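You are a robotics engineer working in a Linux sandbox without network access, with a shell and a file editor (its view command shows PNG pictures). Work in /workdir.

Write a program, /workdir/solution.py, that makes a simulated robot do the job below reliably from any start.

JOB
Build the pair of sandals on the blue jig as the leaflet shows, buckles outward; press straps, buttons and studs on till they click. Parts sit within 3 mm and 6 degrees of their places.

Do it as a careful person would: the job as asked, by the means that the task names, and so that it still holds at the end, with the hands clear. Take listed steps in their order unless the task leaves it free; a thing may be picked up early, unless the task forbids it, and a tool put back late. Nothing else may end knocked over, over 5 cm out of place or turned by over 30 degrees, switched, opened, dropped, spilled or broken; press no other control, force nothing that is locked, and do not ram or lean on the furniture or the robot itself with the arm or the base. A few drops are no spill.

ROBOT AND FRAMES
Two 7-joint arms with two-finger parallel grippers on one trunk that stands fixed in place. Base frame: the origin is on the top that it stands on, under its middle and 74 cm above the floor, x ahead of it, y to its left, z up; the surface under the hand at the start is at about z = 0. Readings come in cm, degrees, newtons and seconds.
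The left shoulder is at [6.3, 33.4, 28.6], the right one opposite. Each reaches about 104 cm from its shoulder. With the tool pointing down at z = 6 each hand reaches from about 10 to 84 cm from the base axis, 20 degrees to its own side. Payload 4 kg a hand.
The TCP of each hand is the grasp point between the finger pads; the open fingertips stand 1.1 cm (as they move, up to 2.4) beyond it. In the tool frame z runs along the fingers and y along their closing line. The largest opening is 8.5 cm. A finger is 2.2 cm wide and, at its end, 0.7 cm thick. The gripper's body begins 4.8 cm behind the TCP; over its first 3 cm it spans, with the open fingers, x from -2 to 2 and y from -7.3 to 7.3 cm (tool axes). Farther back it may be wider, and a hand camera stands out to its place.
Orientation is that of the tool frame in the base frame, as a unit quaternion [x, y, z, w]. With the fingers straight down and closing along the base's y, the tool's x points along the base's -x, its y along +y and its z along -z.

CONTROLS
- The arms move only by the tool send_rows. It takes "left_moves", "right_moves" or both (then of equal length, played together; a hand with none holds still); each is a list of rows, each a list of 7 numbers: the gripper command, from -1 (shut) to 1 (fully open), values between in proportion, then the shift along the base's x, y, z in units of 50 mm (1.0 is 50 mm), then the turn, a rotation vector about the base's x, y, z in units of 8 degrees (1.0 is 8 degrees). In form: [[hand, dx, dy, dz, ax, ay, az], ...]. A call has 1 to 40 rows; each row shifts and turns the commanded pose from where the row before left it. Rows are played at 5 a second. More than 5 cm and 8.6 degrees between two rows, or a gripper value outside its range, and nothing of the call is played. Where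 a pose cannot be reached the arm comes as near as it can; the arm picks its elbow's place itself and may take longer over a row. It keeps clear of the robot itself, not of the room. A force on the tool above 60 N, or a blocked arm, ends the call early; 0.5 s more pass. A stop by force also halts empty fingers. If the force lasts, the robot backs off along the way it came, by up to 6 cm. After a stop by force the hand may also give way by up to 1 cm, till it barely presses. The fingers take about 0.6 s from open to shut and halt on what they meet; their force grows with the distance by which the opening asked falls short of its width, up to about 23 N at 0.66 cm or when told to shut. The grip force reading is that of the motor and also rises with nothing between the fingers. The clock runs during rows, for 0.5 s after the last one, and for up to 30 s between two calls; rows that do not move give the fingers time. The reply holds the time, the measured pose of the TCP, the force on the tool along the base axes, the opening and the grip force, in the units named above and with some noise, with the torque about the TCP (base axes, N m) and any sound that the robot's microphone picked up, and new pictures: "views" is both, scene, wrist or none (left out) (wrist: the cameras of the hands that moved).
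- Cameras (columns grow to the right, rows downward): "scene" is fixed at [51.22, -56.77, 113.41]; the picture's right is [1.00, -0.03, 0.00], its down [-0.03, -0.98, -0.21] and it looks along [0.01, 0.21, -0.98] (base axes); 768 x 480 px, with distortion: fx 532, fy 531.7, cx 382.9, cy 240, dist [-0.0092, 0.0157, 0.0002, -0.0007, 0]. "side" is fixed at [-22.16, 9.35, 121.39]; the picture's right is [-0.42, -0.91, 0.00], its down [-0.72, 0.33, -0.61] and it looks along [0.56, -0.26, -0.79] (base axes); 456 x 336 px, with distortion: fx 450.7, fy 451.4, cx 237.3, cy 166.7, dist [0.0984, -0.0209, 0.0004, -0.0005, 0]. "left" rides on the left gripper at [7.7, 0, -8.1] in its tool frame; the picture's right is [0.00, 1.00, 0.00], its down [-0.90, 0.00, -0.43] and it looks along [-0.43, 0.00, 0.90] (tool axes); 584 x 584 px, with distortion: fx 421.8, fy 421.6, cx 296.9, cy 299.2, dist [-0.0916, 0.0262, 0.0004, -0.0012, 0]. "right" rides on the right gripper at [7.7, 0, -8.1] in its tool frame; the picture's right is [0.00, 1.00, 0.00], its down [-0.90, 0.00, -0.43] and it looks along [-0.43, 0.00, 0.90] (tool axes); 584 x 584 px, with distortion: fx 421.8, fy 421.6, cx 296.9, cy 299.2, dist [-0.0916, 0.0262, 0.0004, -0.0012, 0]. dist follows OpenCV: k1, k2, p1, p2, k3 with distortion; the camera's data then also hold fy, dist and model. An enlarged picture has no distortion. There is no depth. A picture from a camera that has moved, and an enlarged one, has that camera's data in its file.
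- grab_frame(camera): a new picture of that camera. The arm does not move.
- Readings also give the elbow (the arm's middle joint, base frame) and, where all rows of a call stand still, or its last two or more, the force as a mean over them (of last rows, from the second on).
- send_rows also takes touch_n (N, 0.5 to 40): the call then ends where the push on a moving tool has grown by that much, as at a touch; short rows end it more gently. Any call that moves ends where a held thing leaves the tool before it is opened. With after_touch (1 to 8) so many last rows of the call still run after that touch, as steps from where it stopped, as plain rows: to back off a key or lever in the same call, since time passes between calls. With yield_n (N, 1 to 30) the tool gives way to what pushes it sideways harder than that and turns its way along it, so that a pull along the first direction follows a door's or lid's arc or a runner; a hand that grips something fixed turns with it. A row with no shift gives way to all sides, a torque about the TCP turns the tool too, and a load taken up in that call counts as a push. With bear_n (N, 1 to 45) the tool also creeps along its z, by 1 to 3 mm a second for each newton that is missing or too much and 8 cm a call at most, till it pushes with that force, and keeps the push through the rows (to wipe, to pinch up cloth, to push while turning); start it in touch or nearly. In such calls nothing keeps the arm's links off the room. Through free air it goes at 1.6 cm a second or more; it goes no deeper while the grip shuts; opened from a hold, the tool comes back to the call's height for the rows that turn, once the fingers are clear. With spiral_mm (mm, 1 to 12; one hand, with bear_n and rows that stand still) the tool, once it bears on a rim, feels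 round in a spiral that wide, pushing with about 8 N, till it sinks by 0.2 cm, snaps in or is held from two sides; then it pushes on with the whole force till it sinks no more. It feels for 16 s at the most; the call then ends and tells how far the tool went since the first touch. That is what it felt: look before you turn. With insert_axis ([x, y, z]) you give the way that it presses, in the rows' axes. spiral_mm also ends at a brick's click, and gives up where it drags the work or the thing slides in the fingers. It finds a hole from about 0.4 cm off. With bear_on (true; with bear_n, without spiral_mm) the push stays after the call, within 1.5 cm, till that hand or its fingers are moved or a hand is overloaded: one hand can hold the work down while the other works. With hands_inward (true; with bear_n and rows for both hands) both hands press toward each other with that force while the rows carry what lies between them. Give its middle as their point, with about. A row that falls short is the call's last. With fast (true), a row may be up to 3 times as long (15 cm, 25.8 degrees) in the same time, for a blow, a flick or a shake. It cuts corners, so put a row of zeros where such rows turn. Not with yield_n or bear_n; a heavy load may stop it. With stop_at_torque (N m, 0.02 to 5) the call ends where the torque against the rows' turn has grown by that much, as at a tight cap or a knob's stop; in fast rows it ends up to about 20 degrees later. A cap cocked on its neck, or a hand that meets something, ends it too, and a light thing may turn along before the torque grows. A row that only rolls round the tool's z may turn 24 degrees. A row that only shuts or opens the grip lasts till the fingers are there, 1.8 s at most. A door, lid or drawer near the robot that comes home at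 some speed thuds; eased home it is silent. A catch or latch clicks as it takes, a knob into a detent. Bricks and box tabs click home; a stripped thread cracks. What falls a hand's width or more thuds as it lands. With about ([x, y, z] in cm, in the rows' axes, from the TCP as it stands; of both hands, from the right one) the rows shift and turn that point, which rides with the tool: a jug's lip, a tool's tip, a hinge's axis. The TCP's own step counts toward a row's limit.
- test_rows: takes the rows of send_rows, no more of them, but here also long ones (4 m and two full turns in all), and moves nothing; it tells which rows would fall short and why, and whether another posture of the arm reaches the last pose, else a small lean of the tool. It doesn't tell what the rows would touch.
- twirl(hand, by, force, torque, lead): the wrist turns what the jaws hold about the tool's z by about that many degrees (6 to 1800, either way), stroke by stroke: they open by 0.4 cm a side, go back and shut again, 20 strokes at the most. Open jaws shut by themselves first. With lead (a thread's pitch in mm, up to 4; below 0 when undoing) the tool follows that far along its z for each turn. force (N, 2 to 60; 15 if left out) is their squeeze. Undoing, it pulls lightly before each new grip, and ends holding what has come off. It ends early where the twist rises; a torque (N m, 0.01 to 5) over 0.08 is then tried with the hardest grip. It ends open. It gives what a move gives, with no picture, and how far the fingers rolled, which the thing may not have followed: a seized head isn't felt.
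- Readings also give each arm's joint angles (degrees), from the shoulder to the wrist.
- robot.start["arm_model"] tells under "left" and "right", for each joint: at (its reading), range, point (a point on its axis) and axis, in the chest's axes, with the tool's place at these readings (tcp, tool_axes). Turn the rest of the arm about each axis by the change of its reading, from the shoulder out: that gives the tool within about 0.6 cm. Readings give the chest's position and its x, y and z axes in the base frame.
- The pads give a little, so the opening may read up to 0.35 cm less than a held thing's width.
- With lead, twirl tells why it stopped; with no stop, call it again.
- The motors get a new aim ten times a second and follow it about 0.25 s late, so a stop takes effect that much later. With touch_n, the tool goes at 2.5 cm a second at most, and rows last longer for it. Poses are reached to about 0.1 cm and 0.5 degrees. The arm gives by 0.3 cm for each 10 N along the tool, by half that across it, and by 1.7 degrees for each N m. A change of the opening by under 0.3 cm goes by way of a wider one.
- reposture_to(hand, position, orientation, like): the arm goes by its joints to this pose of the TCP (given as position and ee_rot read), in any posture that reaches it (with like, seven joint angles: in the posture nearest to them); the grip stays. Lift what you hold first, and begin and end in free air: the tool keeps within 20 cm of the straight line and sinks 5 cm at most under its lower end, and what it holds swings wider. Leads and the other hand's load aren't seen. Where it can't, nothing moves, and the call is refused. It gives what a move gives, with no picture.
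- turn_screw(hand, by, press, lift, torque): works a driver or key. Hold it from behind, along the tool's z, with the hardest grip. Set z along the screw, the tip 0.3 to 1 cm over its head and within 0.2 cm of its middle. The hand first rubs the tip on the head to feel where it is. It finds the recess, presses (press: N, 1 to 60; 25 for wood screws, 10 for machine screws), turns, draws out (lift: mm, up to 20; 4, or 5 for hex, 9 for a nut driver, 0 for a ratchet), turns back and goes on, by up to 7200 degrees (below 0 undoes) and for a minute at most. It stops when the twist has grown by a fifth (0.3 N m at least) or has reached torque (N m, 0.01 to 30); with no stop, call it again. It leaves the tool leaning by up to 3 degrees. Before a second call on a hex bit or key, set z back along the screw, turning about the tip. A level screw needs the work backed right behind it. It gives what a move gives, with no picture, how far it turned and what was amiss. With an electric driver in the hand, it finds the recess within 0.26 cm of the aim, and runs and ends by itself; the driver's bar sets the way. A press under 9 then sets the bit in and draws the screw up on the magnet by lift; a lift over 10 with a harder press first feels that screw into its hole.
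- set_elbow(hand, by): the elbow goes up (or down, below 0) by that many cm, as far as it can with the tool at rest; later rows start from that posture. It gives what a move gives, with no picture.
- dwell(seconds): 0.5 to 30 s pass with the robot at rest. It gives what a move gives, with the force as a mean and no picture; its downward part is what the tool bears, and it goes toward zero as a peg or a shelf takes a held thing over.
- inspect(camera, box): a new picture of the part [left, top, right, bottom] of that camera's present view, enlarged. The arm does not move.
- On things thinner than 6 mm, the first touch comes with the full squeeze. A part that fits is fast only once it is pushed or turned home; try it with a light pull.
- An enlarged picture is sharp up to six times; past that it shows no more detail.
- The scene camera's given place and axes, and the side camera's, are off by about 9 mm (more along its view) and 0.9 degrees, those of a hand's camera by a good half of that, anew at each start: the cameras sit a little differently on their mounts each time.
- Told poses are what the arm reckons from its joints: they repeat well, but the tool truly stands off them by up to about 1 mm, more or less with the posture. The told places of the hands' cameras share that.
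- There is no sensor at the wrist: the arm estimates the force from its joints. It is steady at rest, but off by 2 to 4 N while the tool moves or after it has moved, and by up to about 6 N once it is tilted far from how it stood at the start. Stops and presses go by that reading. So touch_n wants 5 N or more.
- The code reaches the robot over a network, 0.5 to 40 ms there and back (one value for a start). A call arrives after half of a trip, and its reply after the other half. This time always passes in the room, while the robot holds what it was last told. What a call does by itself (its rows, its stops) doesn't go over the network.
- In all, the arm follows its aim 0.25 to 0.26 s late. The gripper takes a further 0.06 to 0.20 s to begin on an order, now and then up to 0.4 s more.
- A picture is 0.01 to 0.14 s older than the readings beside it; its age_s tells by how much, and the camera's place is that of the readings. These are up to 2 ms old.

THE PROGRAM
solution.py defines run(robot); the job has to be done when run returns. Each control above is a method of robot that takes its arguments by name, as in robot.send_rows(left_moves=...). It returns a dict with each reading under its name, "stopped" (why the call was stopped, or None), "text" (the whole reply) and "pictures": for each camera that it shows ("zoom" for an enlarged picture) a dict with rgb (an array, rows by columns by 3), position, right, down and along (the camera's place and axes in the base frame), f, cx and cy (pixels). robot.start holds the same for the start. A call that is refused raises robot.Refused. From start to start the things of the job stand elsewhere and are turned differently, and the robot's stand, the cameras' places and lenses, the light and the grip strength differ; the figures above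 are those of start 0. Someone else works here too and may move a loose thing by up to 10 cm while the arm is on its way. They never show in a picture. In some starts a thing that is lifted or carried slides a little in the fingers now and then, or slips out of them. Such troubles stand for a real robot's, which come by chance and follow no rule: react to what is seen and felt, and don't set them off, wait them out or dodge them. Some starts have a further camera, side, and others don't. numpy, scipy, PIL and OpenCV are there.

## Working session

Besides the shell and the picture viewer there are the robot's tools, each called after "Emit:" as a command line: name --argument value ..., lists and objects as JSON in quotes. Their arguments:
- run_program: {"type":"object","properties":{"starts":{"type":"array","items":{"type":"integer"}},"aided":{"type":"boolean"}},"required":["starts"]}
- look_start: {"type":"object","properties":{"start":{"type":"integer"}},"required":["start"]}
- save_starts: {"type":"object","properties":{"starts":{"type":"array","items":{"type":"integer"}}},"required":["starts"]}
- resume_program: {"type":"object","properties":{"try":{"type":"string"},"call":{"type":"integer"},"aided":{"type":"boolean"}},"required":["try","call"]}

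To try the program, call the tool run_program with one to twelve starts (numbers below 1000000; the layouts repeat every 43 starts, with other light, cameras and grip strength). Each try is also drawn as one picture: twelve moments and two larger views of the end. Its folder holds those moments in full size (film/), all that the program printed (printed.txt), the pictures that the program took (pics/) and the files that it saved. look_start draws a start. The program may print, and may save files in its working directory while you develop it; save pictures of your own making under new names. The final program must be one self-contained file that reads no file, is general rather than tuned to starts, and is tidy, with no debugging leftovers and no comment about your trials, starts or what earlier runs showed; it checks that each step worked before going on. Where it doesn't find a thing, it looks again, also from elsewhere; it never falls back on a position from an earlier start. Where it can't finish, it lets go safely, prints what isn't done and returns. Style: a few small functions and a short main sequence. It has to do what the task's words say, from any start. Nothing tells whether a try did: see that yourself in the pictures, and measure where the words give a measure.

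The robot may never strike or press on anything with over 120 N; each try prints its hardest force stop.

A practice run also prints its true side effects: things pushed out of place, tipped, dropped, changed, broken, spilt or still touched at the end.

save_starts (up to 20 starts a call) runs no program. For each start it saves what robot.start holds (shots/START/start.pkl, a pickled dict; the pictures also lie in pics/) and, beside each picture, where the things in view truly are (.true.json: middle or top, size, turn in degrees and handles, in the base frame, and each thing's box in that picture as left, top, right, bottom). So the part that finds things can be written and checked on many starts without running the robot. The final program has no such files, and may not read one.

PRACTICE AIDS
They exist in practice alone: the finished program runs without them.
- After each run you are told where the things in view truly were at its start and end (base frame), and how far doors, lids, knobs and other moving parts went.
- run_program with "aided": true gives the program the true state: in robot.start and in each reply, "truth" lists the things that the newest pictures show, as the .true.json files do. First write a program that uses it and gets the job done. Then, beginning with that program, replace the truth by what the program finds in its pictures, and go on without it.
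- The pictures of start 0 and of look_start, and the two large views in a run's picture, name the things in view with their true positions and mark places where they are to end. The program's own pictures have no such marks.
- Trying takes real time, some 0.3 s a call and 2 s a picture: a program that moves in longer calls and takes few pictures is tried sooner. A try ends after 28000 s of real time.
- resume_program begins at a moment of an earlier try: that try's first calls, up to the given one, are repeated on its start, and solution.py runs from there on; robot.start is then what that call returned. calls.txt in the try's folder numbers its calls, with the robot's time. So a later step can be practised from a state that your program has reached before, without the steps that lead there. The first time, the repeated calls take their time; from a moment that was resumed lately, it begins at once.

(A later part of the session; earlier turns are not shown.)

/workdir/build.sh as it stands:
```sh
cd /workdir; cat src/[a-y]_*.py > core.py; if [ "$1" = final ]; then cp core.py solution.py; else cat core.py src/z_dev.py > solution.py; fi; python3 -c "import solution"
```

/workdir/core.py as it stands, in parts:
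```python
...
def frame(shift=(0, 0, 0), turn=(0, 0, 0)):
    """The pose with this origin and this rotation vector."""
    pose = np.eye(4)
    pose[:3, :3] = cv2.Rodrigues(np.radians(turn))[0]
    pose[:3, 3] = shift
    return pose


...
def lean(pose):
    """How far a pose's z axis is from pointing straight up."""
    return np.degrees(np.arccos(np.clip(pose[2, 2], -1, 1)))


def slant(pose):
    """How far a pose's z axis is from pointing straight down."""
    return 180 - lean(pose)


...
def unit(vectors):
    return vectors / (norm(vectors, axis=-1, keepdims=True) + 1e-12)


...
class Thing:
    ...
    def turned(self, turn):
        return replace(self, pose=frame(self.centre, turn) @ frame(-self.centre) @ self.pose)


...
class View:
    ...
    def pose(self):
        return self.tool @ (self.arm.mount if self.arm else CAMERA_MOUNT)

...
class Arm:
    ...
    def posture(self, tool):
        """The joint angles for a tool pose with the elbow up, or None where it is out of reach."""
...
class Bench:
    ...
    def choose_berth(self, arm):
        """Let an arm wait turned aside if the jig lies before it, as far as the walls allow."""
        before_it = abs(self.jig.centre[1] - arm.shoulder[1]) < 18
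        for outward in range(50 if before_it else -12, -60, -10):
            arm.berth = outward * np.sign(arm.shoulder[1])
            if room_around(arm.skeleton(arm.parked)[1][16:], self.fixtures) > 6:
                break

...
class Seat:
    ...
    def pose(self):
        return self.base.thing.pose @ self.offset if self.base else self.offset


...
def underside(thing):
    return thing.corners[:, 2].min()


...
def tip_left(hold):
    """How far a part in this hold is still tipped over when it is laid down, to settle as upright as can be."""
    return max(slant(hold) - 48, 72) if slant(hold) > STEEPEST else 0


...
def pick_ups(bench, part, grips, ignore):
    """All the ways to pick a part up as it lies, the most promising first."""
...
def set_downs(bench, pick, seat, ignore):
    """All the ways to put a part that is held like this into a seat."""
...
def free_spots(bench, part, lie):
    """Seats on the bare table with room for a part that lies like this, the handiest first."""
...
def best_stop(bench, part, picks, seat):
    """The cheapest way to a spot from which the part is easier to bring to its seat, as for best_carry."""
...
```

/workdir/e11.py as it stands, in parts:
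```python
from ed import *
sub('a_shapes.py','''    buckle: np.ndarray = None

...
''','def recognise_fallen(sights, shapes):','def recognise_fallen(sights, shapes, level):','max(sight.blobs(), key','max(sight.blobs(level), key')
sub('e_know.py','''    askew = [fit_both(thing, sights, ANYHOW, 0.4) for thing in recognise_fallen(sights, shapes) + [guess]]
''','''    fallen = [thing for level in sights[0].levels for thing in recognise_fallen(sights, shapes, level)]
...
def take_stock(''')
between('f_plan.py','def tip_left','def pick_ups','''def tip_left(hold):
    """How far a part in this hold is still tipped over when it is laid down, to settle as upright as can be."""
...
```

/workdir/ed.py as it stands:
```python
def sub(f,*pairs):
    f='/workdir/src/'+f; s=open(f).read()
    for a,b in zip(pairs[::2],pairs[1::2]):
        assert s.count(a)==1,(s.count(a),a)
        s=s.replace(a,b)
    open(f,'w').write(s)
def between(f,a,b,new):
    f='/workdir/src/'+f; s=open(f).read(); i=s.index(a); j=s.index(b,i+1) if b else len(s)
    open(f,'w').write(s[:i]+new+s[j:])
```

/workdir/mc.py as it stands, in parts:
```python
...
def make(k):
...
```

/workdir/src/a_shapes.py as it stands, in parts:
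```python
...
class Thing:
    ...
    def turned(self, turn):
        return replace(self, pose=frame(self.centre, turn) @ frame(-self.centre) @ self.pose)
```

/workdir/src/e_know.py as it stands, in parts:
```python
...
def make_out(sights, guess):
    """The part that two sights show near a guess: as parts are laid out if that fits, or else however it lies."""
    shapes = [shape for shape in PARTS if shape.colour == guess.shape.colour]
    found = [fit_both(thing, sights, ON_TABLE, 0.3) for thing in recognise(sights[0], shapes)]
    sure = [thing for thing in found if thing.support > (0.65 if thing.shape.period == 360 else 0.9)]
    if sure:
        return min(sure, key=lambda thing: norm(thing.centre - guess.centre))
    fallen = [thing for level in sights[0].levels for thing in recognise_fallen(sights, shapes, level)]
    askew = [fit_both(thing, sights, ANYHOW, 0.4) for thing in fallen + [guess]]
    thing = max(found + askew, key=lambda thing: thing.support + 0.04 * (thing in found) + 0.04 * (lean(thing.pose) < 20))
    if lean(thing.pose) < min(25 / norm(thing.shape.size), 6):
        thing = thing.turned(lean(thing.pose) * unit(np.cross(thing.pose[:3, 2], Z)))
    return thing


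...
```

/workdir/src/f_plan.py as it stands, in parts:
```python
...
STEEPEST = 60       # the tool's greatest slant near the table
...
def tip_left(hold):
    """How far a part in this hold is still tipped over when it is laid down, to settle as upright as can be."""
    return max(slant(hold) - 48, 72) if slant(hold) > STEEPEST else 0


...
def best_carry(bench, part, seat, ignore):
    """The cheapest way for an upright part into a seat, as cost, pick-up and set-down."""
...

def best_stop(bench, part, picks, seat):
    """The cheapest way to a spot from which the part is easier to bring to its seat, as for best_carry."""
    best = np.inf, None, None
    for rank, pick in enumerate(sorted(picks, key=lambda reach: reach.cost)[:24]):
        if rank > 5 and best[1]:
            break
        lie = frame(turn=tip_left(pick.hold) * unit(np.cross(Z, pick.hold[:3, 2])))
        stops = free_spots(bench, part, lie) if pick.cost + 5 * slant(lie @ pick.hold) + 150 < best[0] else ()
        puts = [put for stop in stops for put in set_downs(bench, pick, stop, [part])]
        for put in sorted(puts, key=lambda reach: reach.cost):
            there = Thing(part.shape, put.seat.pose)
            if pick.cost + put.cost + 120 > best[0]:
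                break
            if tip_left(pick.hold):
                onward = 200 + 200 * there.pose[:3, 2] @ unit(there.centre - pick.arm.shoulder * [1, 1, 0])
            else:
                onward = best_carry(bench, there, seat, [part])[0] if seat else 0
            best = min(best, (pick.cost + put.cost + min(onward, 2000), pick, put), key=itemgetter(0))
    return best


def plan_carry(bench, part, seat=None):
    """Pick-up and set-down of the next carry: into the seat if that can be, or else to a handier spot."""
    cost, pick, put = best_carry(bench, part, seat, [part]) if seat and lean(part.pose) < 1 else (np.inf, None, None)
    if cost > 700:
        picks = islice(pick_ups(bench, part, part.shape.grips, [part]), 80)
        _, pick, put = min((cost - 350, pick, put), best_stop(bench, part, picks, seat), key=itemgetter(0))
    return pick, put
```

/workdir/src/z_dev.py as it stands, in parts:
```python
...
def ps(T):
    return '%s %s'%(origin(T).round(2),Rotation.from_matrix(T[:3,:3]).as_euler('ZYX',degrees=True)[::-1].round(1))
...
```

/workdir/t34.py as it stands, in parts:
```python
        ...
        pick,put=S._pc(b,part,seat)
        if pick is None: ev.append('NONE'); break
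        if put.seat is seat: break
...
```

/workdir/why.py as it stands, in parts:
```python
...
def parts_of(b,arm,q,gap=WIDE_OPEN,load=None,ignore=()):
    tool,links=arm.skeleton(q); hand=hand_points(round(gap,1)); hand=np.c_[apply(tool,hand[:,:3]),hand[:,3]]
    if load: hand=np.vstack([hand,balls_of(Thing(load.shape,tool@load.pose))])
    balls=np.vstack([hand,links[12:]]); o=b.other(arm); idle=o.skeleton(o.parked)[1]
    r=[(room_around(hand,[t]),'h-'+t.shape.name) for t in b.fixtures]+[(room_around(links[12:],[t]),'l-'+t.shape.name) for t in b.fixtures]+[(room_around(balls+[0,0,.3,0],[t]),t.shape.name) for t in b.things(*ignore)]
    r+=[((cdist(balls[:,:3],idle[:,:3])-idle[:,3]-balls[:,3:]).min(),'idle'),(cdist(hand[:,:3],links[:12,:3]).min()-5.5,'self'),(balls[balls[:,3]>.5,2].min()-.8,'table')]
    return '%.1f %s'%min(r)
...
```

```bash
cd /workdir && python3 - <<'EOF'
from why import *
for nm,tip in (('right heel strap',-90),('large flower',90),('yellow button',180),('large flower',180)):
    b=make(18); part=[t for t in b.loose if t.shape.name==nm][0]
    part.pose=frame((45,-25,3),40*Z)@frame(turn=tip*X); part.pose[2,3]-=underside(part); b.loose=[part]
    print(nm,tip)
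    for p in sorted(islice(pick_ups(b,part,part.shape.grips,[part]),80),key=lambda p:p.cost)[:6]:
        lie=frame(turn=tip_left(p.hold)*unit(np.cross(Z,p.hold[:3,2]))); st=list(free_spots(b,part,lie)); n=sum(1 for s in st for _ in set_downs(b,p,s,[part]))
        q=[x for x in (p.arm.posture(s.pose@p.hold) for s in st) if x is not None]
        print('  ',round(p.cost),'t',round(slant(p.low)),'tip',round(tip_left(p.hold)),'camz %.1f'%(lie@p.hold)[2,0],len(st),n,max(parts_of(b,p.arm,x,p.grip.width+.9,ignore=[part]) for x in q[:20]))
EOF
```

```text
right heel strap -90
   172 t 30 tip 0 camz 0.9 80 23 3.9 table
   202 t 30 tip 0 camz -0.9 80 17 -6.8 l-camera pole
   212 t 30 tip 0 camz -0.9 80 34 -4.1 self
   224 t 40 tip 0 camz 0.8 80 27 5.7 table
   242 t 30 tip 0 camz 0.9 80 11 3.9 table
   247 t 40 tip 0 camz -0.8 80 38 2.2 table
large flower 90
   318 t 30 tip 0 camz -0.9 80 0 -7.9 l-camera pole
   341 t 30 tip 0 camz 0.9 80 20 -7.4 idle
   342 t 40 tip 0 camz -0.8 80 0 -7.4 l-camera pole
   364 t 40 tip 0 camz 0.8 80 23 1.7 table
   1284 t 0 tip 72 camz -0.3 80 31 6.8 table
   1289 t 1 tip 72 camz -0.3 80 31 6.7 table
yellow button 180
   1545 t 58 tip 74 camz -0.7 80 0 -4.5 l-leaflet
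   1572 t 58 tip 74 camz -0.7 80 0 -5.3 l-camera pole
   1573 t 58 tip 74 camz -0.7 80 0 -7.7 l-camera pole
   1577 t 58 tip 74 camz -0.7 80 0 -8.3 l-camera pole
   1579 t 58 tip 74 camz -0.7 80 0 -3.9 h-leaflet
   1588 t 58 tip 74 camz -0.7 80 0 -5.3 l-camera pole
large flower 180
   1699 t 58 tip 74 camz -0.7 80 0 -4.0 h-leaflet
   1708 t 58 tip 74 camz -0.7 80 0 -8.7 idle
   1715 t 49 tip 83 camz -0.7 80 0 -8.0 l-camera pole
   1732 t 49 tip 83 camz -0.7 80 0 -2.7 self
   1751 t 49 tip 83 camz -0.7 80 0 -3.9 h-leaflet
   1753 t 58 tip 74 camz -0.7 80 0 -2.8 self
```

```bash
cd /workdir && python3 - <<'EOF'
from ed import *
sub('f_plan.py','''    return max(slant(hold) - 48, 72) if slant(hold) > STEEPEST else 0
''','''    limit = STEEPEST - 1 if hold[2, 0] > 0 else 44      # the camera needs room when it is underneath
    return max(slant(hold) - limit, 72) if slant(hold) > limit else 0
''','onward = 200 + 200 *','onward = 600 + 200 *','min(onward, 2000)','min(onward, 1200)')
EOF
sh build.sh; (timeout 500 python3 t34.py 0 > a.txt 2>&1 & timeout 500 python3 t34.py 1 > b.txt 2>&1; wait); cat a.txt b.txt | sed -E 's/ c[0-9]+\+[0-9]+//g' | cut -c1-150
```

```text
25 heel cushion 90 6s r g2.2 t1>17 tip72 | l g2.2 t40>50 tip0
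19 heel cushion 180 4s r g2.2 t40>59 tip81 | r g2.2 t40>50 tip0
2 right middle strap 90 5s r g5.5 t0>18 tip72 | r g5.5 t49>41 tip0
0 left toe strap 90 1s l g7.1 t40>50 tip0
15 right heel strap 90 0s r g5.4 t40>50 tip0
18 right heel strap -90 9s r g5.4 t1>17 tip72 | r g5.4 t10>8 tip72 | r g5.4 t10>8 tip72 | r g5.4 t10>8 tip72 | r g5.4 t10>8 tip72
16 right heel strap 180 2s l g0.5 t49>44 tip87 | NONE
28 large flower 180 6s l g3.4 t40>59 tip81 | r g3.4 t1>19 tip72
11 small flower 180 3s l g2.2 t20>59 tip101 | l g2.4 t48>50 tip0
25 yellow button 90 2s r g1.4 t48>50 tip0
25 yellow button 180 12s l g1.4 t40>59 tip81 | l g1.4 t25>38 tip72 | r g1.4 t0>18 tip72 | r g1.4 t0>18 tip72 | r g1.4 t0>18 tip72
5 left sole 180 4s l g7.8 t40>59 tip81 | l g7.8 t20>38 tip72
2 right footbed 180 5s r g4.2 t49>44 tip87 | r g4.2 t1>17 tip72
14 heel cushion 90 1s l g2.2 t42>50 tip0
15 heel cushion 180 13s r g2.2 t40>59 tip81 | r g2.2 t48>50 tip0
24 right middle strap 90 3s r g5.5 t1>17 tip72 | l g0.5 t46>50 tip0
28 left toe strap 90 1s l g7.1 t40>50 tip0
8 right heel strap 90 0s r g5.4 t40>50 tip0
24 right heel strap -90 12s r g5.4 t0>18 tip72 | r g5.4 t1>17 tip72 | r g5.4 t1>17 tip72 | r g5.4 t1>17 tip72 | r g5.4 t1>17 tip72
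2 right heel strap 180 3s r g5.4 t49>44 tip87 | l g5.4 t40>50 tip0
0 large flower 180 5s r g3.4 t40>59 tip81 | r g3.4 t0>18 tip72
24 small flower 180 3s r g2.2 t20>59 tip101 | l g2.4 t48>50 tip0
9 yellow button 90 4s r g1.4 t0>18 tip72 | l g1.4 t42>50 tip0
3 yellow button 180 5s l g1.4 t40>59 tip81 | l g1.4 t10>28 tip72 | r g1.4 t48>50 tip0
13 left sole 180 2s l g6.1 t58>44 tip78
27 right footbed 180 4s r g4.2 t40>59 tip81 | r g5.9 t9>17 tip72
```

```bash
cd /workdir && sh build.sh && python3 - <<'EOF'
from why import *
b=make(18); part=[t for t in b.loose if t.shape.name=='right heel strap'][0]
for a in b.arms: b.choose_berth(a)
def settle(P): P=P.copy(); P[2,3]-=underside(Thing(part.shape,P)); return P
part.pose=settle(frame(part.centre,50*Z)@frame(turn=-90*X)@frame(-part.shape.centre))
for hop in range(2):
    P=sorted(islice(pick_ups(b,part,part.shape.grips,[part]),80),key=lambda p:p.cost)
    print(ps(part.pose),[(round(p.cost),round(slant(p.low)),round(tip_left(p.hold))) for p in P[:6]])
    p=P[0]; st=list(free_spots(b,part,np.eye(4))); puts=[x for s in st for x in set_downs(b,p,s,[part])]; print(len(st),sorted(round(x.cost) for x in puts)[:5])
    c,pick,put=best_stop(b,part,P,None); print(c,tip_left(pick.hold)); part.pose=put.seat.pose; L=lean(part.pose)
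    if L<1: break
    part.pose=settle(part.turned((L-90)*unit(np.cross(part.pose[:3,2],Z))).pose)
EOF
```

```text
[ 51.03 -40.13   1.01] [-90.   0.  50.] [(317, 49, 0), (521, 40, 0), (1164, 0, 72), (1169, 1, 72), (1169, 1, 72), (1187, 0, 72)]
80 [230, 232, 233, 234, 235]
546.5094643432192 0
```

```bash
cd /workdir && python3 - <<'EOF'
from ed import *
sub('f_plan.py','200 * there.pose[:3, 2] @ unit(there.centre - pick.arm.shoulder * [1, 1, 0])','200 * abs(there.pose[:3, 2] @ unit(there.centre - pick.arm.shoulder * [1, 1, 0]))')
EOF
sh build.sh; (timeout 500 python3 t34.py 0 > a.txt 2>&1 & timeout 500 python3 t34.py 1 > b.txt 2>&1; wait); cat a.txt b.txt | sed -E 's/ c[0-9]+\+[0-9]+//g' | grep -E "heel strap|button" | cut -c1-150
```

```text
15 right heel strap 90 0s r g5.4 t40>50 tip0
18 right heel strap -90 13s r g5.4 t1>17 tip72 | r g5.4 t1>17 tip72 | r g5.4 t1>17 tip72 | r g5.4 t1>17 tip72 | r g5.4 t1>17 tip72
16 right heel strap 180 3s l g0.5 t40>44 tip96 | NONE
25 yellow button 90 2s r g1.4 t48>50 tip0
25 yellow button 180 11s r g1.4 t40>59 tip81 | l g1.4 t40>50 tip0
8 right heel strap 90 1s r g5.4 t40>50 tip0
24 right heel strap -90 4s r g5.4 t0>18 tip72 | r g5.4 t40>50 tip0
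2 right heel strap 180 4s r g5.4 t49>44 tip87 | r g5.4 t40>50 tip0
9 yellow button 90 7s r g1.4 t0>18 tip72 | l g1.4 t49>41 tip0
3 yellow button 180 18s l g1.4 t40>59 tip81 | l g1.4 t10>28 tip72 | l g1.4 t0>18 tip72 | l g1.4 t0>18 tip72 | l g1.4 t0>18 tip72
```

```bash
cd /workdir && sed -e 's/^        if pick is None: ev.append/        if hop==3: pickle.dump((k,nm,part.pose),open("dbg.pkl","wb")); P=sorted(islice(pick_ups(b,part,part.shape.grips,[part]),80),key=lambda p:p.cost); print(ps(part.pose),[(p.arm.name[0],round(p.cost),round(slant(p.low)),round(tip_left(p.hold))) for p in P[:6]],best_stop(b,part,P[:2],seat)[0],best_stop(b,part,P[:2],None)[0]); sys.exit()\n&/' t34.py > t35.py; (timeout 300 python3 t35.py 0 > a.txt 2>&1 & timeout 300 python3 t35.py 1 > b.txt 2>&1; wait); tail -qn1 a.txt b.txt | cut -c1-300
```

```text
[ 56.   -34.4    1.01] [-90.   0. 180.] [('r', 1165, 0, 72), ('r', 1170, 1, 72), ('r', 1170, 1, 72), ('r', 1218, 10, 72), ('r', 1270, 20, 72), ('r', 1300, 20, 72)] 1879.0827708787597 1879.0827708787597
[ 44.22 -70.04   1.3 ] [ 90.   0. 135.] [('r', 1171, 0, 72), ('r', 1176, 1, 72), ('r', 1176, 1, 72), ('r', 1197, 0, 72), ('r', 1202, 1, 72), ('r', 1202, 1, 72)] 1882.7807390384355 1882.7807390384355
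```

```bash
cd /workdir && python3 - <<'EOF'
from ed import *
between('f_plan.py','def best_stop','def plan_carry','''def onward_cost(bench, part, seat, ignore):
    """What it takes to go on with a part that is laid down like this; one that is tipped settles on its side."""
    if lean(part.pose) < 1:
        return best_carry(bench, part, seat, ignore)[0] if seat else 0
    picks = pick_ups(bench, part.leaning(90), part.shape.grips, ignore)
    return next((pick.cost - 150 for pick in picks), np.inf)


def best_stop(bench, part, picks, seat):
    """The cheapest way to a spot from which the part is easier to bring to its seat, as for best_carry."""
    best = np.inf, None, None
    for rank, pick in enumerate(sorted(picks, key=lambda reach: reach.cost)[:24]):
        if best[1] and (rank > 5 or pick.cost + 150 > best[0]):
            break
        lie = frame(turn=tip_left(pick.hold) * unit(np.cross(Z, pick.hold[:3, 2])))
        puts = [put for stop in free_spots(bench, part, lie) for put in set_downs(bench, pick, stop, [part])]
        for tried, put in enumerate(sorted(puts, key=lambda reach: reach.cost)):
            if pick.cost + put.cost + 120 + 8 * tried < best[0]:
                onward = onward_cost(bench, Thing(part.shape, put.seat.pose), seat, [part])
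                best = min(best, (pick.cost + put.cost + min(onward, 1200), pick, put), key=itemgetter(0))
    return best


''')
sub('a_shapes.py','''frame(-self.centre) @ self.pose)
''','''frame(-self.centre) @ self.pose)

    def leaning(self, angle):
        return self.turned((lean(self.pose) - angle) * unit(np.cross(self.pose[:3, 2], Z)))
''')
sub('e_know.py','''    if lean(thing.pose) < min(25 / norm(thing.shape.size), 6):
        thing = thing.turned(lean(thing.pose) * unit(np.cross(thing.pose[:3, 2], Z)))
    return thing
''','''    return thing.leaning(0) if lean(thing.pose) < min(25 / norm(thing.shape.size), 6) else thing
''')
EOF
sh build.sh; (timeout 500 python3 t34.py 0 > a.txt 2>&1 & timeout 500 python3 t34.py 1 > b.txt 2>&1; wait); cat a.txt b.txt | sed -E 's/ c[0-9]+\+[0-9]+//g' | grep -E "\|.*\||NONE|Err" | cut -c1-150
```

```text
(no output)
```

Emit:
run_program --starts '[28,14,9,15,2,6,27,16,20,23,24,26]' --aided true

```text
start 28: the program ran to its end; ended at 1251 s after 618 calls; force stops 0; side effects: none; picture: runs/016_start28/film.png
truly, at the start (base frame, cm): left sandal sole middle [10.9, 12.1, 1.2], turned -1.0 degrees; left footbed middle [25.8, 18.7, 2.0], turned -91.0 degrees; heel cushion middle [51.0, 27.0, 0.6], turned 37.0 degrees; large flower middle [42.0, 23.0, 2.0], turned -90.0 degrees; small flower middle [42.0, 29.0, 2.0], turned -90.0 degrees; right sandal sole middle [4.7, -17.2, 1.2], turned -38.0 degrees; right footbed middle [28.7, -39.4, 2.0], turned -87.0 degrees; heel cushion middle [39.4, -23.0, 0.6], turned -58.0 degrees; large flower middle [48.9, -34.5, 2.0], turned -70.0 degrees; small flower middle [50.9, -40.1, 2.0], turned -70.0 degrees; left toe strap middle [34.2, 35.1,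 3.1], turned 92.0 degrees; left middle strap middle [46.8, 7.2, 3.4], turned 171.0 degrees; left heel strap middle [22.7, 29.4, 2.6], turned 146.0 degrees; flower button middle [44.6, 15.4, 0.6], turned -78.0 degrees; strap stud middle [36.8, 8.7, 0.6], turned -115.0 degrees; right toe strap middle [2.7, -44.4, 3.1], turned 88.0 degrees
truly, at the end (base frame, cm): left sandal sole middle [28.5, -1.3, 2.2], turned -90.0 degrees; left footbed middle [28.5, -1.3, 3.0], turned -90.0 degrees; heel cushion middle [22.6, -1.4, 2.7], turned -56.0 degrees; large flower middle [32.6, -1.3, 6.4], turned -91.0 degrees; small flower middle [32.6, -1.3, 6.9], turned -89.0 degrees; right sandal sole middle [28.5, -13.8, 2.2], turned -91.0 degrees; right footbed middle [28.5, -13.8, 3.0], turned -91.0 degrees; heel cushion middle [22.6, -13.7, 2.7], turned -86.0 degrees; large flower middle [48.9, -34.5, 2.0], turned -70.0 degrees; small flower middle [50.9, -40.1, 2.0], turned -70.0 degrees; left toe strap middle [32.6, -1.2, 4.7], turned -90.0 degrees; left middle strap middle [27.8, -1.2, 5.0], turned -90.0 degrees; left heel strap middle [3.4, 23.7, 2.2], turned 78.0 degrees; flower button middle [32.6, -1.3, 7.8], turned -145.0 degrees; strap stud middle [27.8, -1.3, 8.3], turned -114.0 degrees; right toe strap middle [2.7, -44.4, 3.1], turned 88.0 degrees
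Setback: the fingers missed the small flower.
Setback: the fingers missed the small flower.
Setback: the fingers missed the small flower.
Both sandals are built.
END sim 1251 real 1840 cpu 191 pics 198

start 14: the program ran to its end; ended at 1757 s after 874 calls; force stops 0; side effects: none; picture: runs/016_start14/film.png
truly, at the start (base frame, cm): left sandal sole middle [26.9, 16.9, 1.2], turned 87.0 degrees; left footbed middle [33.7, 26.6, 2.0], turned -88.0 degrees; heel cushion middle [17.2, 2.3, 0.6], turned -26.0 degrees; large flower middle [37.4, 34.4, 2.0], turned -109.0 degrees; small flower middle [39.4, 40.1, 2.0], turned -109.0 degrees; right sandal sole middle [33.0, -21.3, 1.2], turned -94.0 degrees; right footbed middle [34.4, -31.1, 2.0], turned -92.0 degrees; heel cushion middle [31.3, -40.1, 0.6], turned 13.0 degrees; large flower middle [46.8, -34.8, 2.0], turned -92.0 degrees; small flower middle [46.6, -40.8, 2.0], turned -92.0 degrees; left toe strap middle [49.2, 25.2, 3.1], turned -179.0 degrees; left middle strap middle [49.4, 15.9, 3.4], turned -27.0 degrees; left heel strap middle [29.0, 38.9, 2.6], turned -7.0 degrees; flower button middle [4.2, 15.7, 0.6], turned 73.0 degrees; strap stud middle [52.3, -7.8, 0.6], turned -62.0 degrees; right toe strap middle [10.8, -41.0, 3.1], turned -170.0 degrees
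truly, at the end (base frame, cm): left sandal sole middle [33.6, 3.7, 2.2], turned -90.0 degrees; left footbed middle [33.6, 3.7, 3.0], turned -90.0 degrees; heel cushion middle [27.7, 3.7, 2.7], turned -25.0 degrees; large flower middle [37.8, 3.7, 6.4], turned -150.0 degrees; small flower middle [37.8, 3.6, 6.9], turned -30.0 degrees; right sandal sole middle [33.6, -8.7, 2.2], turned -90.0 degrees; right footbed middle [33.5, -8.7, 3.0], turned -90.0 degrees; heel cushion middle [27.7, -8.7, 2.7], turned 44.0 degrees; large flower middle [37.7, -8.6, 6.4], turned -29.0 degrees; small flower middle [37.7, -8.6, 6.9], turned -29.0 degrees; left toe strap middle [37.7, 3.8, 4.7], turned -90.0 degrees; left middle strap middle [32.9, 3.9, 5.0], turned -90.0 degrees; left heel strap middle [27.3, 3.8, 4.2], turned -90.0 degrees; flower button middle [37.7, 3.7, 7.8], turned 93.0 degrees; strap stud middle [32.9, 3.7, 8.3], turned -59.0 degrees; right toe strap middle [37.7, -8.7, 4.7], turned -89.0 degrees
Setback: the left footbed is no longer where it was.
Setback: the fingers missed the left heel strap.
Setback: the fingers missed the small flower.
Both sandals are built.
END sim 1757 real 2402 cpu 227 pics 255

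start 9: the program ran to its end; ended at 2330 s after 1313 calls; force stops 0; side effects: none; picture: runs/016_start9/film.png
truly, at the start (base frame, cm): left sandal sole middle [7.9, -19.8, 1.2], turned -85.0 degrees; left footbed middle [21.2, -7.5, 2.0], turned -89.0 degrees; heel cushion middle [19.9, 1.3, 0.6], turned -102.0 degrees; large flower middle [39.7, -13.0, 2.0], turned -101.0 degrees; small flower middle [40.8, -7.1, 2.0], turned -101.0 degrees; right sandal sole middle [22.1, -56.5, 1.2], turned -89.0 degrees; right footbed middle [21.9, -66.1, 2.0], turned -87.0 degrees; heel cushion middle [26.5, -22.0, 0.6], turned -112.0 degrees; large flower middle [34.4, -66.6, 2.0], turned -87.0 degrees; small flower middle [34.7, -72.6, 2.0], turned -87.0 degrees; left toe strap middle [48.6, 7.3, 3.1], turned 30.0 degrees; left middle strap middle [7.3, -5.2, 3.4], turned 177.0 degrees; left heel strap middle [10.7, 4.1, 2.6], turned -86.0 degrees; flower button middle [41.1, -37.8, 0.6], turned 76.0 degrees; strap stud middle [34.4, -7.4, 0.6], turned 93.0 degrees; right toe strap middle [9.1, -66.5, 3.1], turned 56.0 degrees
truly, at the end (base frame, cm): left sandal sole middle [23.5, -31.4, 2.2], turned -90.0 degrees; left footbed middle [23.5, -31.4, 3.0], turned -90.0 degrees; heel cushion middle [16.0, 12.8, 1.1], turned -41.0 degrees; large flower middle [27.7, -31.4, 6.4], turned -90.0 degrees; small flower middle [27.7, -31.4, 6.9], turned -90.0 degrees; right sandal sole middle [23.6, -43.7, 2.2], turned -90.0 degrees; right footbed middle [23.7, -43.7, 3.0], turned -90.0 degrees; heel cushion middle [17.7, -31.4, 2.7], turned 173.0 degrees; large flower middle [27.8, -43.7, 6.4], turned -89.0 degrees; small flower middle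 [27.8, -43.7, 6.9], turned -150.0 degrees; left toe strap middle [27.7, -31.2, 4.7], turned -90.0 degrees; left middle strap middle [22.9, -31.2, 5.0], turned -90.0 degrees; left heel strap middle [-3.4, 22.9, 2.1], turned 16.0 degrees; flower button middle [27.7, -31.4, 7.8], turned 130.0 degrees; strap stud middle [17.4, -17.6, 0.6], turned 32.0 degrees; right toe strap middle [27.8, -43.8, 4.7], turned -90.0 degrees
Setback: the yellow stud does not go in as it is held.
Setback: the yellow stud does not go in as it is held.
Setback: the yellow stud does not go in as it is held.
Traceback (most recent call last):
END sim 2330 real 3336 cpu 349 pics 367

start 15: the program ran to its end; ended at 2243 s after 965 calls; force stops 0; side effects: none; picture: runs/016_start15/film.png
truly, at the start (base frame, cm): left sandal sole middle [21.7, -32.6, 1.2], turned -81.0 degrees; left footbed middle [27.0, -21.6, 2.0], turned -82.0 degrees; heel cushion middle [44.4, -35.3, 0.6], turned -23.0 degrees; large flower middle [41.0, -22.7, 2.0], turned -90.0 degrees; small flower middle [41.0, -16.7, 2.0], turned -90.0 degrees; right sandal sole middle [4.2, -62.5, 1.2], turned -143.0 degrees; right footbed middle [27.9, -82.1, 2.0], turned -91.0 degrees; heel cushion middle [45.2, -55.5, 0.6], turned 42.0 degrees; large flower middle [50.7, -78.7, 2.0], turned -107.0 degrees; small flower middle [48.9, -84.5, 2.0], turned -107.0 degrees; left toe strap middle [37.7, -32.7, 3.1], turned 41.0 degrees; left middle strap middle [11.5, -45.9, 3.4], turned -159.0 degrees; left heel strap middle [49.8, -10.5, 2.6], turned 141.0 degrees; flower button middle [48.4, -44.7, 0.6], turned 19.0 degrees; strap stud middle [44.7, -27.9, 0.6], turned -6.0 degrees; right toe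 strap middle [37.2, -92.4, 3.1], turned -144.0 degrees
truly, at the end (base frame, cm): left sandal sole middle [28.5, -46.3, 2.2], turned -89.0 degrees; left footbed middle [28.6, -46.2, 3.0], turned -89.0 degrees; heel cushion middle [22.7, -46.3, 2.7], turned 53.0 degrees; large flower middle [32.8, -46.2, 6.4], turned -150.0 degrees; small flower middle [32.8, -46.2, 6.9], turned -90.0 degrees; right sandal sole middle [28.5, -58.6, 2.2], turned -91.0 degrees; right footbed middle [28.5, -58.6, 3.0], turned -91.0 degrees; heel cushion middle [22.6, -58.5, 2.7], turned 14.0 degrees; large flower middle [32.7, -58.7, 6.4], turned -31.0 degrees; small flower middle [32.7, -58.6, 6.9], turned -91.0 degrees; left toe strap middle [32.7, -46.1, 4.7], turned -89.0 degrees; left middle strap middle [27.9, -46.1, 5.0], turned -89.0 degrees; left heel strap middle [22.2, -46.2, 4.2], turned -89.0 degrees; flower button middle [32.7, -46.2, 7.8], turned -42.0 degrees; strap stud middle [44.7, -27.9, 0.6], turned -6.0 degrees; right toe strap middle [32.7, -58.8, 4.7], turned -91.0 degrees
Setback: the fingers missed the left middle strap.
Setback: the large flower is no longer where it was.
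Setback: the fingers missed the large flower.
Traceback (most recent call last):
END sim 2243 real 3327 cpu 565 pics 296

start 2: the program ran to its end; ended at 1558 s after 748 calls; force stops 0; side effects: none; picture: runs/016_start2/film.png
truly, at the start (base frame, cm): left sandal sole middle [26.9, -31.4, 1.2], turned -165.0 degrees; left footbed middle [30.9, -7.1, 2.0], turned -58.0 degrees; heel cushion middle [30.2, 3.4, 0.6], turned -53.0 degrees; large flower middle [37.0, 6.3, 2.0], turned -51.0 degrees; small flower middle [33.2, 11.0, 2.0], turned -51.0 degrees; right sandal sole middle [65.6, -42.9, 1.2], turned -47.0 degrees; right footbed middle [73.4, -49.6, 2.0], turned -47.0 degrees; heel cushion middle [49.4, -45.5, 0.6], turned -36.0 degrees; large flower middle [85.9, -43.8, 2.0], turned -23.0 degrees; small flower middle [91.4, -46.2, 2.0], turned -23.0 degrees; left toe strap middle [51.0, 4.0, 3.1], turned -127.0 degrees; left middle strap middle [45.4, -8.0, 3.4], turned 42.0 degrees; left heel strap middle [38.6, -16.7, 2.6], turned -179.0 degrees; flower button middle [20.5, 6.3, 0.6], turned 87.0 degrees; strap stud middle [57.0, -0.9, 0.6], turned -161.0 degrees; right toe strap middle [95.5, -37.0, 3.1], turned 145.0 degrees
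truly, at the end (base frame, cm): left sandal sole middle [49.5, -23.2, 2.2], turned -45.0 degrees; left footbed middle [49.5, -23.2, 3.0], turned -45.0 degrees; heel cushion middle [45.4, -27.3, 2.7], turned -80.0 degrees; large flower middle [52.4, -20.2, 6.4], turned -105.0 degrees; small flower middle [33.2, 11.0, 2.0], turned -51.0 degrees; right sandal sole middle [58.1, -32.0, 2.2], turned -45.0 degrees; right footbed middle [58.1, -32.1, 3.0], turned -45.0 degrees; heel cushion middle [53.9, -36.2, 2.7], turned -19.0 degrees; large flower middle [56.2, -22.9, 2.6], turned -141.0 degrees; small flower middle [52.4, -20.3, 6.9], turned 15.0 degrees; left toe strap middle [52.3, -20.1, 4.7], turned -45.0 degrees; left middle strap middle [48.9, -23.5, 5.0], turned -45.0 degrees; left heel strap middle [28.6, -22.9, 2.3], turned 42.0 degrees; flower button middle [20.5, 6.3, 0.6], turned 87.0 degrees; strap stud middle [49.0, -23.6, 8.3], turned 152.0 degrees; right toe strap middle [101.8, -40.0, 0.9], turned -38.0 degrees
Setback: the large flower is no longer where it was.
Setback: the fingers missed the small flower.
Not done (dev): ['yellow button'] the yellow button is nowhere to be seen
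Both sandals are built.
END sim 1558 real 2371 cpu 337 pics 258

start 6: the program ran to its end; ended at 2275 s after 1408 calls; force stops 0; side effects: none; picture: runs/016_start6/film.png
truly, at the start (base frame, cm): left sandal sole middle [30.6, 7.8, 1.2], turned 98.0 degrees; left footbed middle [19.5, 18.0, 2.0], turned -89.0 degrees; heel cushion middle [9.1, -4.5, 0.6], turned 52.0 degrees; large flower middle [58.2, 8.3, 2.0], turned -70.0 degrees; small flower middle [56.2, 13.9, 2.0], turned -70.0 degrees; right sandal sole middle [10.3, -19.9, 1.2], turned -112.0 degrees; right footbed middle [30.9, -42.0, 2.0], turned -92.0 degrees; heel cushion middle [42.0, -34.3, 0.6], turned -64.0 degrees; large flower middle [48.3, -44.0, 2.0], turned -113.0 degrees; small flower middle [46.0, -49.5, 2.0], turned -113.0 degrees; left toe strap middle [64.3, 23.7, 3.1], turned -90.0 degrees; left middle strap middle [36.1, 19.2, 3.4], turned -130.0 degrees; left heel strap middle [22.9, 28.2, 2.6], turned 90.0 degrees; flower button middle [52.2, -2.9, 0.6], turned -80.0 degrees; strap stud middle [51.4, -25.7, 0.6], turned -171.0 degrees; right toe strap middle [37.8, -52.9, 3.1], turned -59.0 degrees
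truly, at the end (base frame, cm): left sandal sole middle [33.7, -6.2, 2.2], turned -90.0 degrees; left footbed middle [33.8, -6.2, 3.0], turned -89.0 degrees; heel cushion middle [27.9, -6.3, 2.7], turned 80.0 degrees; large flower middle [37.8, -6.2, 6.4], turned -90.0 degrees; small flower middle [37.8, -6.2, 6.9], turned -90.0 degrees; right sandal sole middle [33.6, -18.7, 2.2], turned -90.0 degrees; right footbed middle [33.7, -18.7, 3.0], turned -90.0 degrees; heel cushion middle [27.7, -18.7, 2.7], turned -98.0 degrees; large flower middle [48.3, -44.0, 2.0], turned -113.0 degrees; small flower middle [46.0, -49.5, 2.0], turned -113.0 degrees; left toe strap middle [37.8, -6.1, 4.7], turned -90.0 degrees; left middle strap middle [33.0, -6.1, 5.0], turned -90.0 degrees; left heel strap middle [27.4, -6.2, 4.2], turned -90.0 degrees; flower button middle [25.2, 7.7, 0.6], turned 130.0 degrees; strap stud middle [51.4, -25.7, 0.6], turned -171.0 degrees; right toe strap middle [34.4, -57.2, -0.5], turned 55.0 degrees
Setback: the yellow button does not go in as it is held.
Setback: the yellow button does not go in as it is held.
Setback: the yellow button does not go in as it is held.
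Traceback (most recent call last):
END sim 2275 real 3308 cpu 290 pics 379

start 27: the program ran to its end; ended at 1479 s after 744 calls; force stops 0; side effects: none; picture: runs/016_start27/film.png
truly, at the start (base frame, cm): left sandal sole middle [10.5, -14.4, 1.2], turned -13.0 degrees; left footbed middle [34.6, 3.8, 2.0], turned -90.0 degrees; heel cushion middle [23.1, -4.4, 0.6], turned -113.0 degrees; large flower middle [47.8, -0.8, 2.0], turned -84.0 degrees; small flower middle [47.1, 5.1, 2.0], turned -84.0 degrees; right sandal sole middle [23.5, -40.5, 1.2], turned 93.0 degrees; right footbed middle [29.4, -51.8, 2.0], turned -83.0 degrees; heel cushion middle [48.2, -18.4, 0.6], turned 16.0 degrees; large flower middle [46.5, -42.0, 2.0], turned -100.0 degrees; small flower middle [45.5, -47.9, 2.0], turned -100.0 degrees; left toe strap middle [47.8, 15.1, 3.1], turned 54.0 degrees; left middle strap middle [21.5, 6.9, 3.4], turned -100.0 degrees; left heel strap middle [11.0, 6.1, 2.6], turned 175.0 degrees; flower button middle [29.9, -4.2, 0.6], turned -167.0 degrees; strap stud middle [39.9, -5.1, 0.6], turned -94.0 degrees; right toe strap middle [50.0, -30.6, 3.1], turned 68.0 degrees
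truly, at the end (base frame, cm): left sandal sole middle [33.5, -16.3, 2.2], turned -90.0 degrees; left footbed middle [33.5, -16.3, 3.0], turned -90.0 degrees; heel cushion middle [27.7, -28.8, 2.7], turned -172.0 degrees; large flower middle [37.7, -16.2, 6.4], turned -150.0 degrees; small flower middle [37.7, -16.2, 6.9], turned -90.0 degrees; right sandal sole middle [33.5, -28.7, 2.2], turned -89.0 degrees; right footbed middle [33.5, -28.7, 3.0], turned -89.0 degrees; heel cushion middle [27.7, -16.3, 2.7], turned 23.0 degrees; large flower middle [37.7, -28.6, 6.4], turned -90.0 degrees; small flower middle [37.7, -28.7, 6.9], turned -90.0 degrees; left toe strap middle [37.7, -16.1, 4.7], turned -90.0 degrees; left middle strap middle [32.9, -16.1, 5.0], turned -90.0 degrees; left heel strap middle [27.2, -16.2, 4.2], turned -90.0 degrees; flower button middle [37.7, -16.3, 7.8], turned 55.0 degrees; strap stud middle [32.9, -16.3, 8.3], turned -98.0 degrees; right toe strap middle [37.7, -28.8, 4.7], turned -89.0 degrees
Setback: the fingers missed the right heel strap.
Setback: the fingers missed the right heel strap.
Setback: the fingers missed the right heel strap.
Both sandals are built.
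END sim 1479 real 2131 cpu 214 pics 216

start 16: the program ran to its end; ended at 2348 s after 1412 calls; force stops 0; side effects: none; picture: runs/016_start16/film.png
truly, at the start (base frame, cm): left sandal sole middle [13.7, -10.1, 1.2], turned -173.0 degrees; left footbed middle [36.2, 20.0, 2.0], turned -90.0 degrees; heel cushion middle [48.4, 42.5, 0.6], turned -83.0 degrees; large flower middle [49.0, 25.9, 2.0], turned -88.0 degrees; small flower middle [48.8, 31.9, 2.0], turned -88.0 degrees; right sandal sole middle [31.1, -21.7, 1.2], turned -92.0 degrees; right footbed middle [31.0, -32.7, 2.0], turned -79.0 degrees; heel cushion middle [49.7, -3.6, 0.6], turned -29.0 degrees; large flower middle [53.7, -28.9, 2.0], turned -98.0 degrees; small flower middle [52.8, -34.8, 2.0], turned -98.0 degrees; left toe strap middle [60.8, 36.1, 3.1], turned -88.0 degrees; left middle strap middle [6.9, 13.4, 3.4], turned 105.0 degrees; left heel strap middle [30.2, 34.4, 2.6], turned 147.0 degrees; flower button middle [48.8, 8.3, 0.6], turned -127.0 degrees; strap stud middle [36.0, 26.4, 0.6], turned 172.0 degrees; right toe strap middle [15.5, -34.9, 3.1], turned 98.0 degrees
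truly, at the end (base frame, cm): left sandal sole middle [33.6, 3.7, 2.2], turned -89.0 degrees; left footbed middle [33.6, 3.7, 3.0], turned -90.0 degrees; heel cushion middle [27.8, 3.6, 2.7], turned -166.0 degrees; large flower middle [37.8, 3.7, 6.4], turned -149.0 degrees; small flower middle [37.7, 3.7, 6.9], turned 91.0 degrees; right sandal sole middle [33.6, -8.9, 2.2], turned -89.0 degrees; right footbed middle [33.5, -8.9, 3.0], turned -89.0 degrees; heel cushion middle [27.7, -9.0, 2.7], turned -30.0 degrees; large flower middle [37.6, -8.8, 6.4], turned -90.0 degrees; small flower middle [37.7, -8.8, 6.9], turned -90.0 degrees; left toe strap middle [37.7, 3.8, 4.7], turned -89.0 degrees; left middle strap middle [32.9, 3.8, 5.0], turned -90.0 degrees; left heel strap middle [27.3, 3.7, 4.2], turned -89.0 degrees; flower button middle [37.7, 3.7, 7.8], turned 172.0 degrees; strap stud middle [32.9, 3.7, 8.3], turned 111.0 degrees; right toe strap middle [37.7, -8.9, 4.7], turned -89.0 degrees
Setback: the green button does not go in as it is held.
Setback: the green button does not go in as it is held.
Setback: the green stud does not go in as it is held.
Traceback (most recent call last):
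END sim 2348 real 3349 cpu 202 pics 311

start 20: the program ran to its end; ended at 2213 s after 995 calls; force stops 0; side effects: none; picture: runs/016_start20/film.png
truly, at the start (base frame, cm): left sandal sole middle [18.5, 13.7, 1.2], turned -61.0 degrees; left footbed middle [21.3, 26.7, 2.0], turned -95.0 degrees; heel cushion middle [54.7, -5.4, 0.6], turned 5.0 degrees; large flower middle [38.2, 28.7, 2.0], turned -122.0 degrees; small flower middle [41.4, 33.7, 2.0], turned -122.0 degrees; right sandal sole middle [11.6, -6.5, 1.2], turned -171.0 degrees; right footbed middle [29.8, -33.9, 2.0], turned -83.0 degrees; heel cushion middle [29.8, -43.1, 0.6], turned -171.0 degrees; large flower middle [43.8, -35.2, 2.0], turned -63.0 degrees; small flower middle [46.5, -40.5, 2.0], turned -63.0 degrees; left toe strap middle [44.7, 19.7, 3.1], turned 150.0 degrees; left middle strap middle [57.0, 39.8, 3.4], turned 49.0 degrees; left heel strap middle [17.9, 35.8, 2.6], turned -147.0 degrees; flower button middle [51.7, 27.3, 0.6], turned -139.0 degrees; strap stud middle [48.2, -1.9, 0.6], turned 154.0 degrees; right toe strap middle [48.3, -20.7, 3.1], turned -91.0 degrees
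truly, at the end (base frame, cm): left sandal sole middle [33.6, 3.6, 2.2], turned -90.0 degrees; left footbed middle [33.6, 3.7, 3.0], turned -90.0 degrees; heel cushion middle [27.7, -8.8, 2.7], turned 178.0 degrees; large flower middle [37.7, 3.6, 6.4], turned -149.0 degrees; small flower middle [37.7, 3.6, 6.9], turned 151.0 degrees; right sandal sole middle [33.5, -8.7, 2.2], turned -90.0 degrees; right footbed middle [33.5, -8.7, 3.0], turned -90.0 degrees; heel cushion middle [27.8, 3.6, 2.7], turned 160.0 degrees; large flower middle [37.6, -8.7, 6.4], turned 29.0 degrees; small flower middle [37.6, -8.7, 6.9], turned 31.0 degrees; left toe strap middle [37.7, 3.8, 4.7], turned -90.0 degrees; left middle strap middle [32.9, 3.8, 5.0], turned -90.0 degrees; left heel strap middle [27.3, 3.8, 4.2], turned -90.0 degrees; flower button middle [37.7, 3.7, 7.8], turned 88.0 degrees; strap stud middle [32.9, 3.7, 8.3], turned 153.0 degrees; right toe strap middle [37.7, -8.8, 4.7], turned -89.0 degrees
Setback: the right arm finds no way.
Setback: the fingers missed the left middle strap.
Setback: the fingers missed the left middle strap.
Both sandals are built.
END sim 2213 real 3192 cpu 450 pics 276

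start 23: the program ran to its end; ended at 1699 s after 858 calls; force stops 0; side effects: none; picture: runs/016_start23/film.png
truly, at the start (base frame, cm): left sandal sole middle [26.1, -13.2, 1.2], turned -88.0 degrees; left footbed middle [24.1, -2.4, 2.0], turned -76.0 degrees; heel cushion middle [18.4, 8.6, 0.6], turned 66.0 degrees; large flower middle [45.1, -5.0, 2.0], turned -82.0 degrees; small flower middle [44.3, 0.9, 2.0], turned -82.0 degrees; right sandal sole middle [29.4, -52.3, 1.2], turned -85.0 degrees; right footbed middle [26.3, -63.6, 2.0], turned -78.0 degrees; heel cushion middle [46.1, -41.8, 0.6], turned -57.0 degrees; large flower middle [43.1, -61.8, 2.0], turned -80.0 degrees; small flower middle [44.1, -67.8, 2.0], turned -80.0 degrees; left toe strap middle [40.3, -14.6, 3.1], turned 98.0 degrees; left middle strap middle [46.8, 11.7, 3.4], turned 60.0 degrees; left heel strap middle [11.4, -20.5, 2.6], turned -9.0 degrees; flower button middle [43.3, -22.7, 0.6], turned -67.0 degrees; strap stud middle [46.3, -30.6, 0.6], turned 117.0 degrees; right toe strap middle [51.9, -58.3, 3.1], turned -42.0 degrees
truly, at the end (base frame, cm): left sandal sole middle [28.6, -26.4, 2.2], turned -89.0 degrees; left footbed middle [28.6, -26.4, 3.0], turned -89.0 degrees; heel cushion middle [22.8, -26.4, 2.7], turned 37.0 degrees; large flower middle [32.9, -26.4, 6.4], turned -149.0 degrees; small flower middle [32.8, -26.4, 6.9], turned 151.0 degrees; right sandal sole middle [28.6, -38.7, 2.2], turned -90.0 degrees; right footbed middle [28.7, -38.8, 3.0], turned -90.0 degrees; heel cushion middle [22.8, -38.7, 2.7], turned -114.0 degrees; large flower middle [32.8, -38.8, 6.4], turned -89.0 degrees; small flower middle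 [32.7, -38.8, 6.9], turned -91.0 degrees; left toe strap middle [32.8, -26.2, 4.7], turned -89.0 degrees; left middle strap middle [28.0, -26.2, 5.0], turned -90.0 degrees; left heel strap middle [22.3, -26.3, 4.2], turned -89.0 degrees; flower button middle [32.8, -26.4, 7.8], turned -65.0 degrees; strap stud middle [28.0, -26.4, 8.3], turned 113.0 degrees; right toe strap middle [32.8, -38.9, 4.7], turned -90.0 degrees
Setback: neither hand can get at the right heel strap.
Not done (dev): ['right heel strap'] 
Setback: the fingers missed the large flower.
Both sandals are built.
END sim 1699 real 2407 cpu 291 pics 254

start 24: the program ran to its end; ended at 1818 s after 753 calls; force stops 0; side effects: none; picture: runs/016_start24/film.png
truly, at the start (base frame, cm): left sandal sole middle [29.1, -12.4, 1.2], turned 126.0 degrees; left footbed middle [24.6, -1.9, 2.0], turned -45.0 degrees; heel cushion middle [25.7, 13.8, 0.6], turned 168.0 degrees; large flower middle [37.1, 5.2, 2.0], turned -60.0 degrees; small flower middle [34.1, 10.4, 2.0], turned -60.0 degrees; right sandal sole middle [58.5, -35.9, 1.2], turned -47.0 degrees; right footbed middle [67.4, -43.1, 2.0], turned -27.0 degrees; heel cushion middle [55.3, -49.7, 0.6], turned 173.0 degrees; large flower middle [78.4, -33.1, 2.0], turned -47.0 degrees; small flower middle [82.5, -37.5, 2.0], turned -47.0 degrees; left toe strap middle [44.1, -3.3, 3.1], turned 173.0 degrees; left middle strap middle [49.4, 25.4, 3.4], turned 7.0 degrees; left heel strap middle [7.8, -7.9, 2.6], turned 168.0 degrees; flower button middle [42.9, 10.5, 0.6], turned 168.0 degrees; strap stud middle [15.5, 3.3, 0.6], turned -83.0 degrees; right toe strap middle [92.7, -35.1, 3.1], turned 19.0 degrees
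truly, at the end (base frame, cm): left sandal sole middle [42.5, -16.1, 2.2], turned -44.0 degrees; left footbed middle [42.5, -16.1, 3.0], turned -44.0 degrees; heel cushion middle [38.3, -20.3, 2.7], turned 125.0 degrees; large flower middle [45.4, -13.1, 6.4], turned 75.0 degrees; small flower middle [45.4, -13.0, 6.9], turned -104.0 degrees; right sandal sole middle [51.2, -24.8, 2.2], turned -45.0 degrees; right footbed middle [51.3, -24.8, 3.0], turned -45.0 degrees; heel cushion middle [47.1, -28.9, 2.7], turned -176.0 degrees; large flower middle [78.4, -33.1, 2.0], turned -47.0 degrees; small flower middle [82.5, -37.5, 2.0], turned -47.0 degrees; left toe strap middle [45.3, -13.0, 4.7], turned -44.0 degrees; left middle strap middle [59.1, 28.1, 0.9], turned 135.0 degrees; left heel strap middle [38.0, -20.5, 4.2], turned -44.0 degrees; flower button middle [45.4, -13.1, 7.8], turned 139.0 degrees; strap stud middle [15.5, 3.3, 0.6], turned -83.0 degrees; right toe strap middle [92.7, -35.1, 3.1], turned 19.0 degrees
Setback: the fingers missed the left middle strap.
Not done (dev): ['left middle strap'] a step failed again and again
Not done (dev): ['right toe strap'] 
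Both sandals are built.
END sim 1818 real 2612 cpu 407 pics 219

start 26: the program ran to its end; ended at 1745 s after 900 calls; force stops 0; side effects: none; picture: runs/016_start26/film.png
truly, at the start (base frame, cm): left sandal sole middle [46.0, 15.1, 1.2], turned 94.0 degrees; left footbed middle [32.6, 25.3, 2.0], turned -90.0 degrees; heel cushion middle [32.3, 44.6, 0.6], turned -163.0 degrees; large flower middle [50.2, 25.1, 2.0], turned -110.0 degrees; small flower middle [52.2, 30.7, 2.0], turned -110.0 degrees; right sandal sole middle [32.8, -18.9, 1.2], turned 90.0 degrees; right footbed middle [22.8, -33.9, 2.0], turned -117.0 degrees; heel cushion middle [55.1, -41.4, 0.6], turned 4.0 degrees; large flower middle [42.9, -34.5, 2.0], turned -95.0 degrees; small flower middle [42.4, -40.5, 2.0], turned -95.0 degrees; left toe strap middle [17.3, 37.1, 3.1], turned -112.0 degrees; left middle strap middle [26.8, 40.5, 3.4], turned -53.0 degrees; left heel strap middle [9.4, 9.5, 2.6], turned 29.0 degrees; flower button middle [14.1, -2.7, 0.6], turned 180.0 degrees; strap stud middle [44.0, 31.1, 0.6], turned 17.0 degrees; right toe strap middle [64.6, -32.5, 3.1], turned -66.0 degrees
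truly, at the end (base frame, cm): left sandal sole middle [33.7, 3.8, 2.2], turned -90.0 degrees; left footbed middle [33.7, 3.8, 3.0], turned -90.0 degrees; heel cushion middle [32.3, 44.6, 0.6], turned -163.0 degrees; large flower middle [37.9, 3.7, 6.4], turned -150.0 degrees; small flower middle [37.9, 3.7, 6.9], turned -151.0 degrees; right sandal sole middle [33.6, -8.8, 2.2], turned -90.0 degrees; right footbed middle [33.6, -8.8, 3.0], turned -90.0 degrees; heel cushion middle [27.8, -8.8, 2.7], turned 1.0 degrees; large flower middle [37.8, -8.8, 6.4], turned -90.0 degrees; small flower middle [37.7, -8.9, 6.9], turned 90.0 degrees; left toe strap middle [37.9, 3.9, 4.7], turned -90.0 degrees; left middle strap middle [33.1, 4.0, 5.0], turned -91.0 degrees; left heel strap middle [27.4, 3.9, 4.2], turned -90.0 degrees; flower button middle [37.9, 3.8, 7.8], turned 178.0 degrees; strap stud middle [33.1, 3.8, 8.3], turned -78.0 degrees; right toe strap middle [37.7, -8.9, 4.7], turned -90.0 degrees
Setback: the right sole is no longer where it was.
Not done (dev): ['heel cushion'] the heel cushion is nowhere to be seen
Setback: the fingers missed the right toe strap.
Both sandals are built.
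END sim 1745 real 2462 cpu 266 pics 293
```

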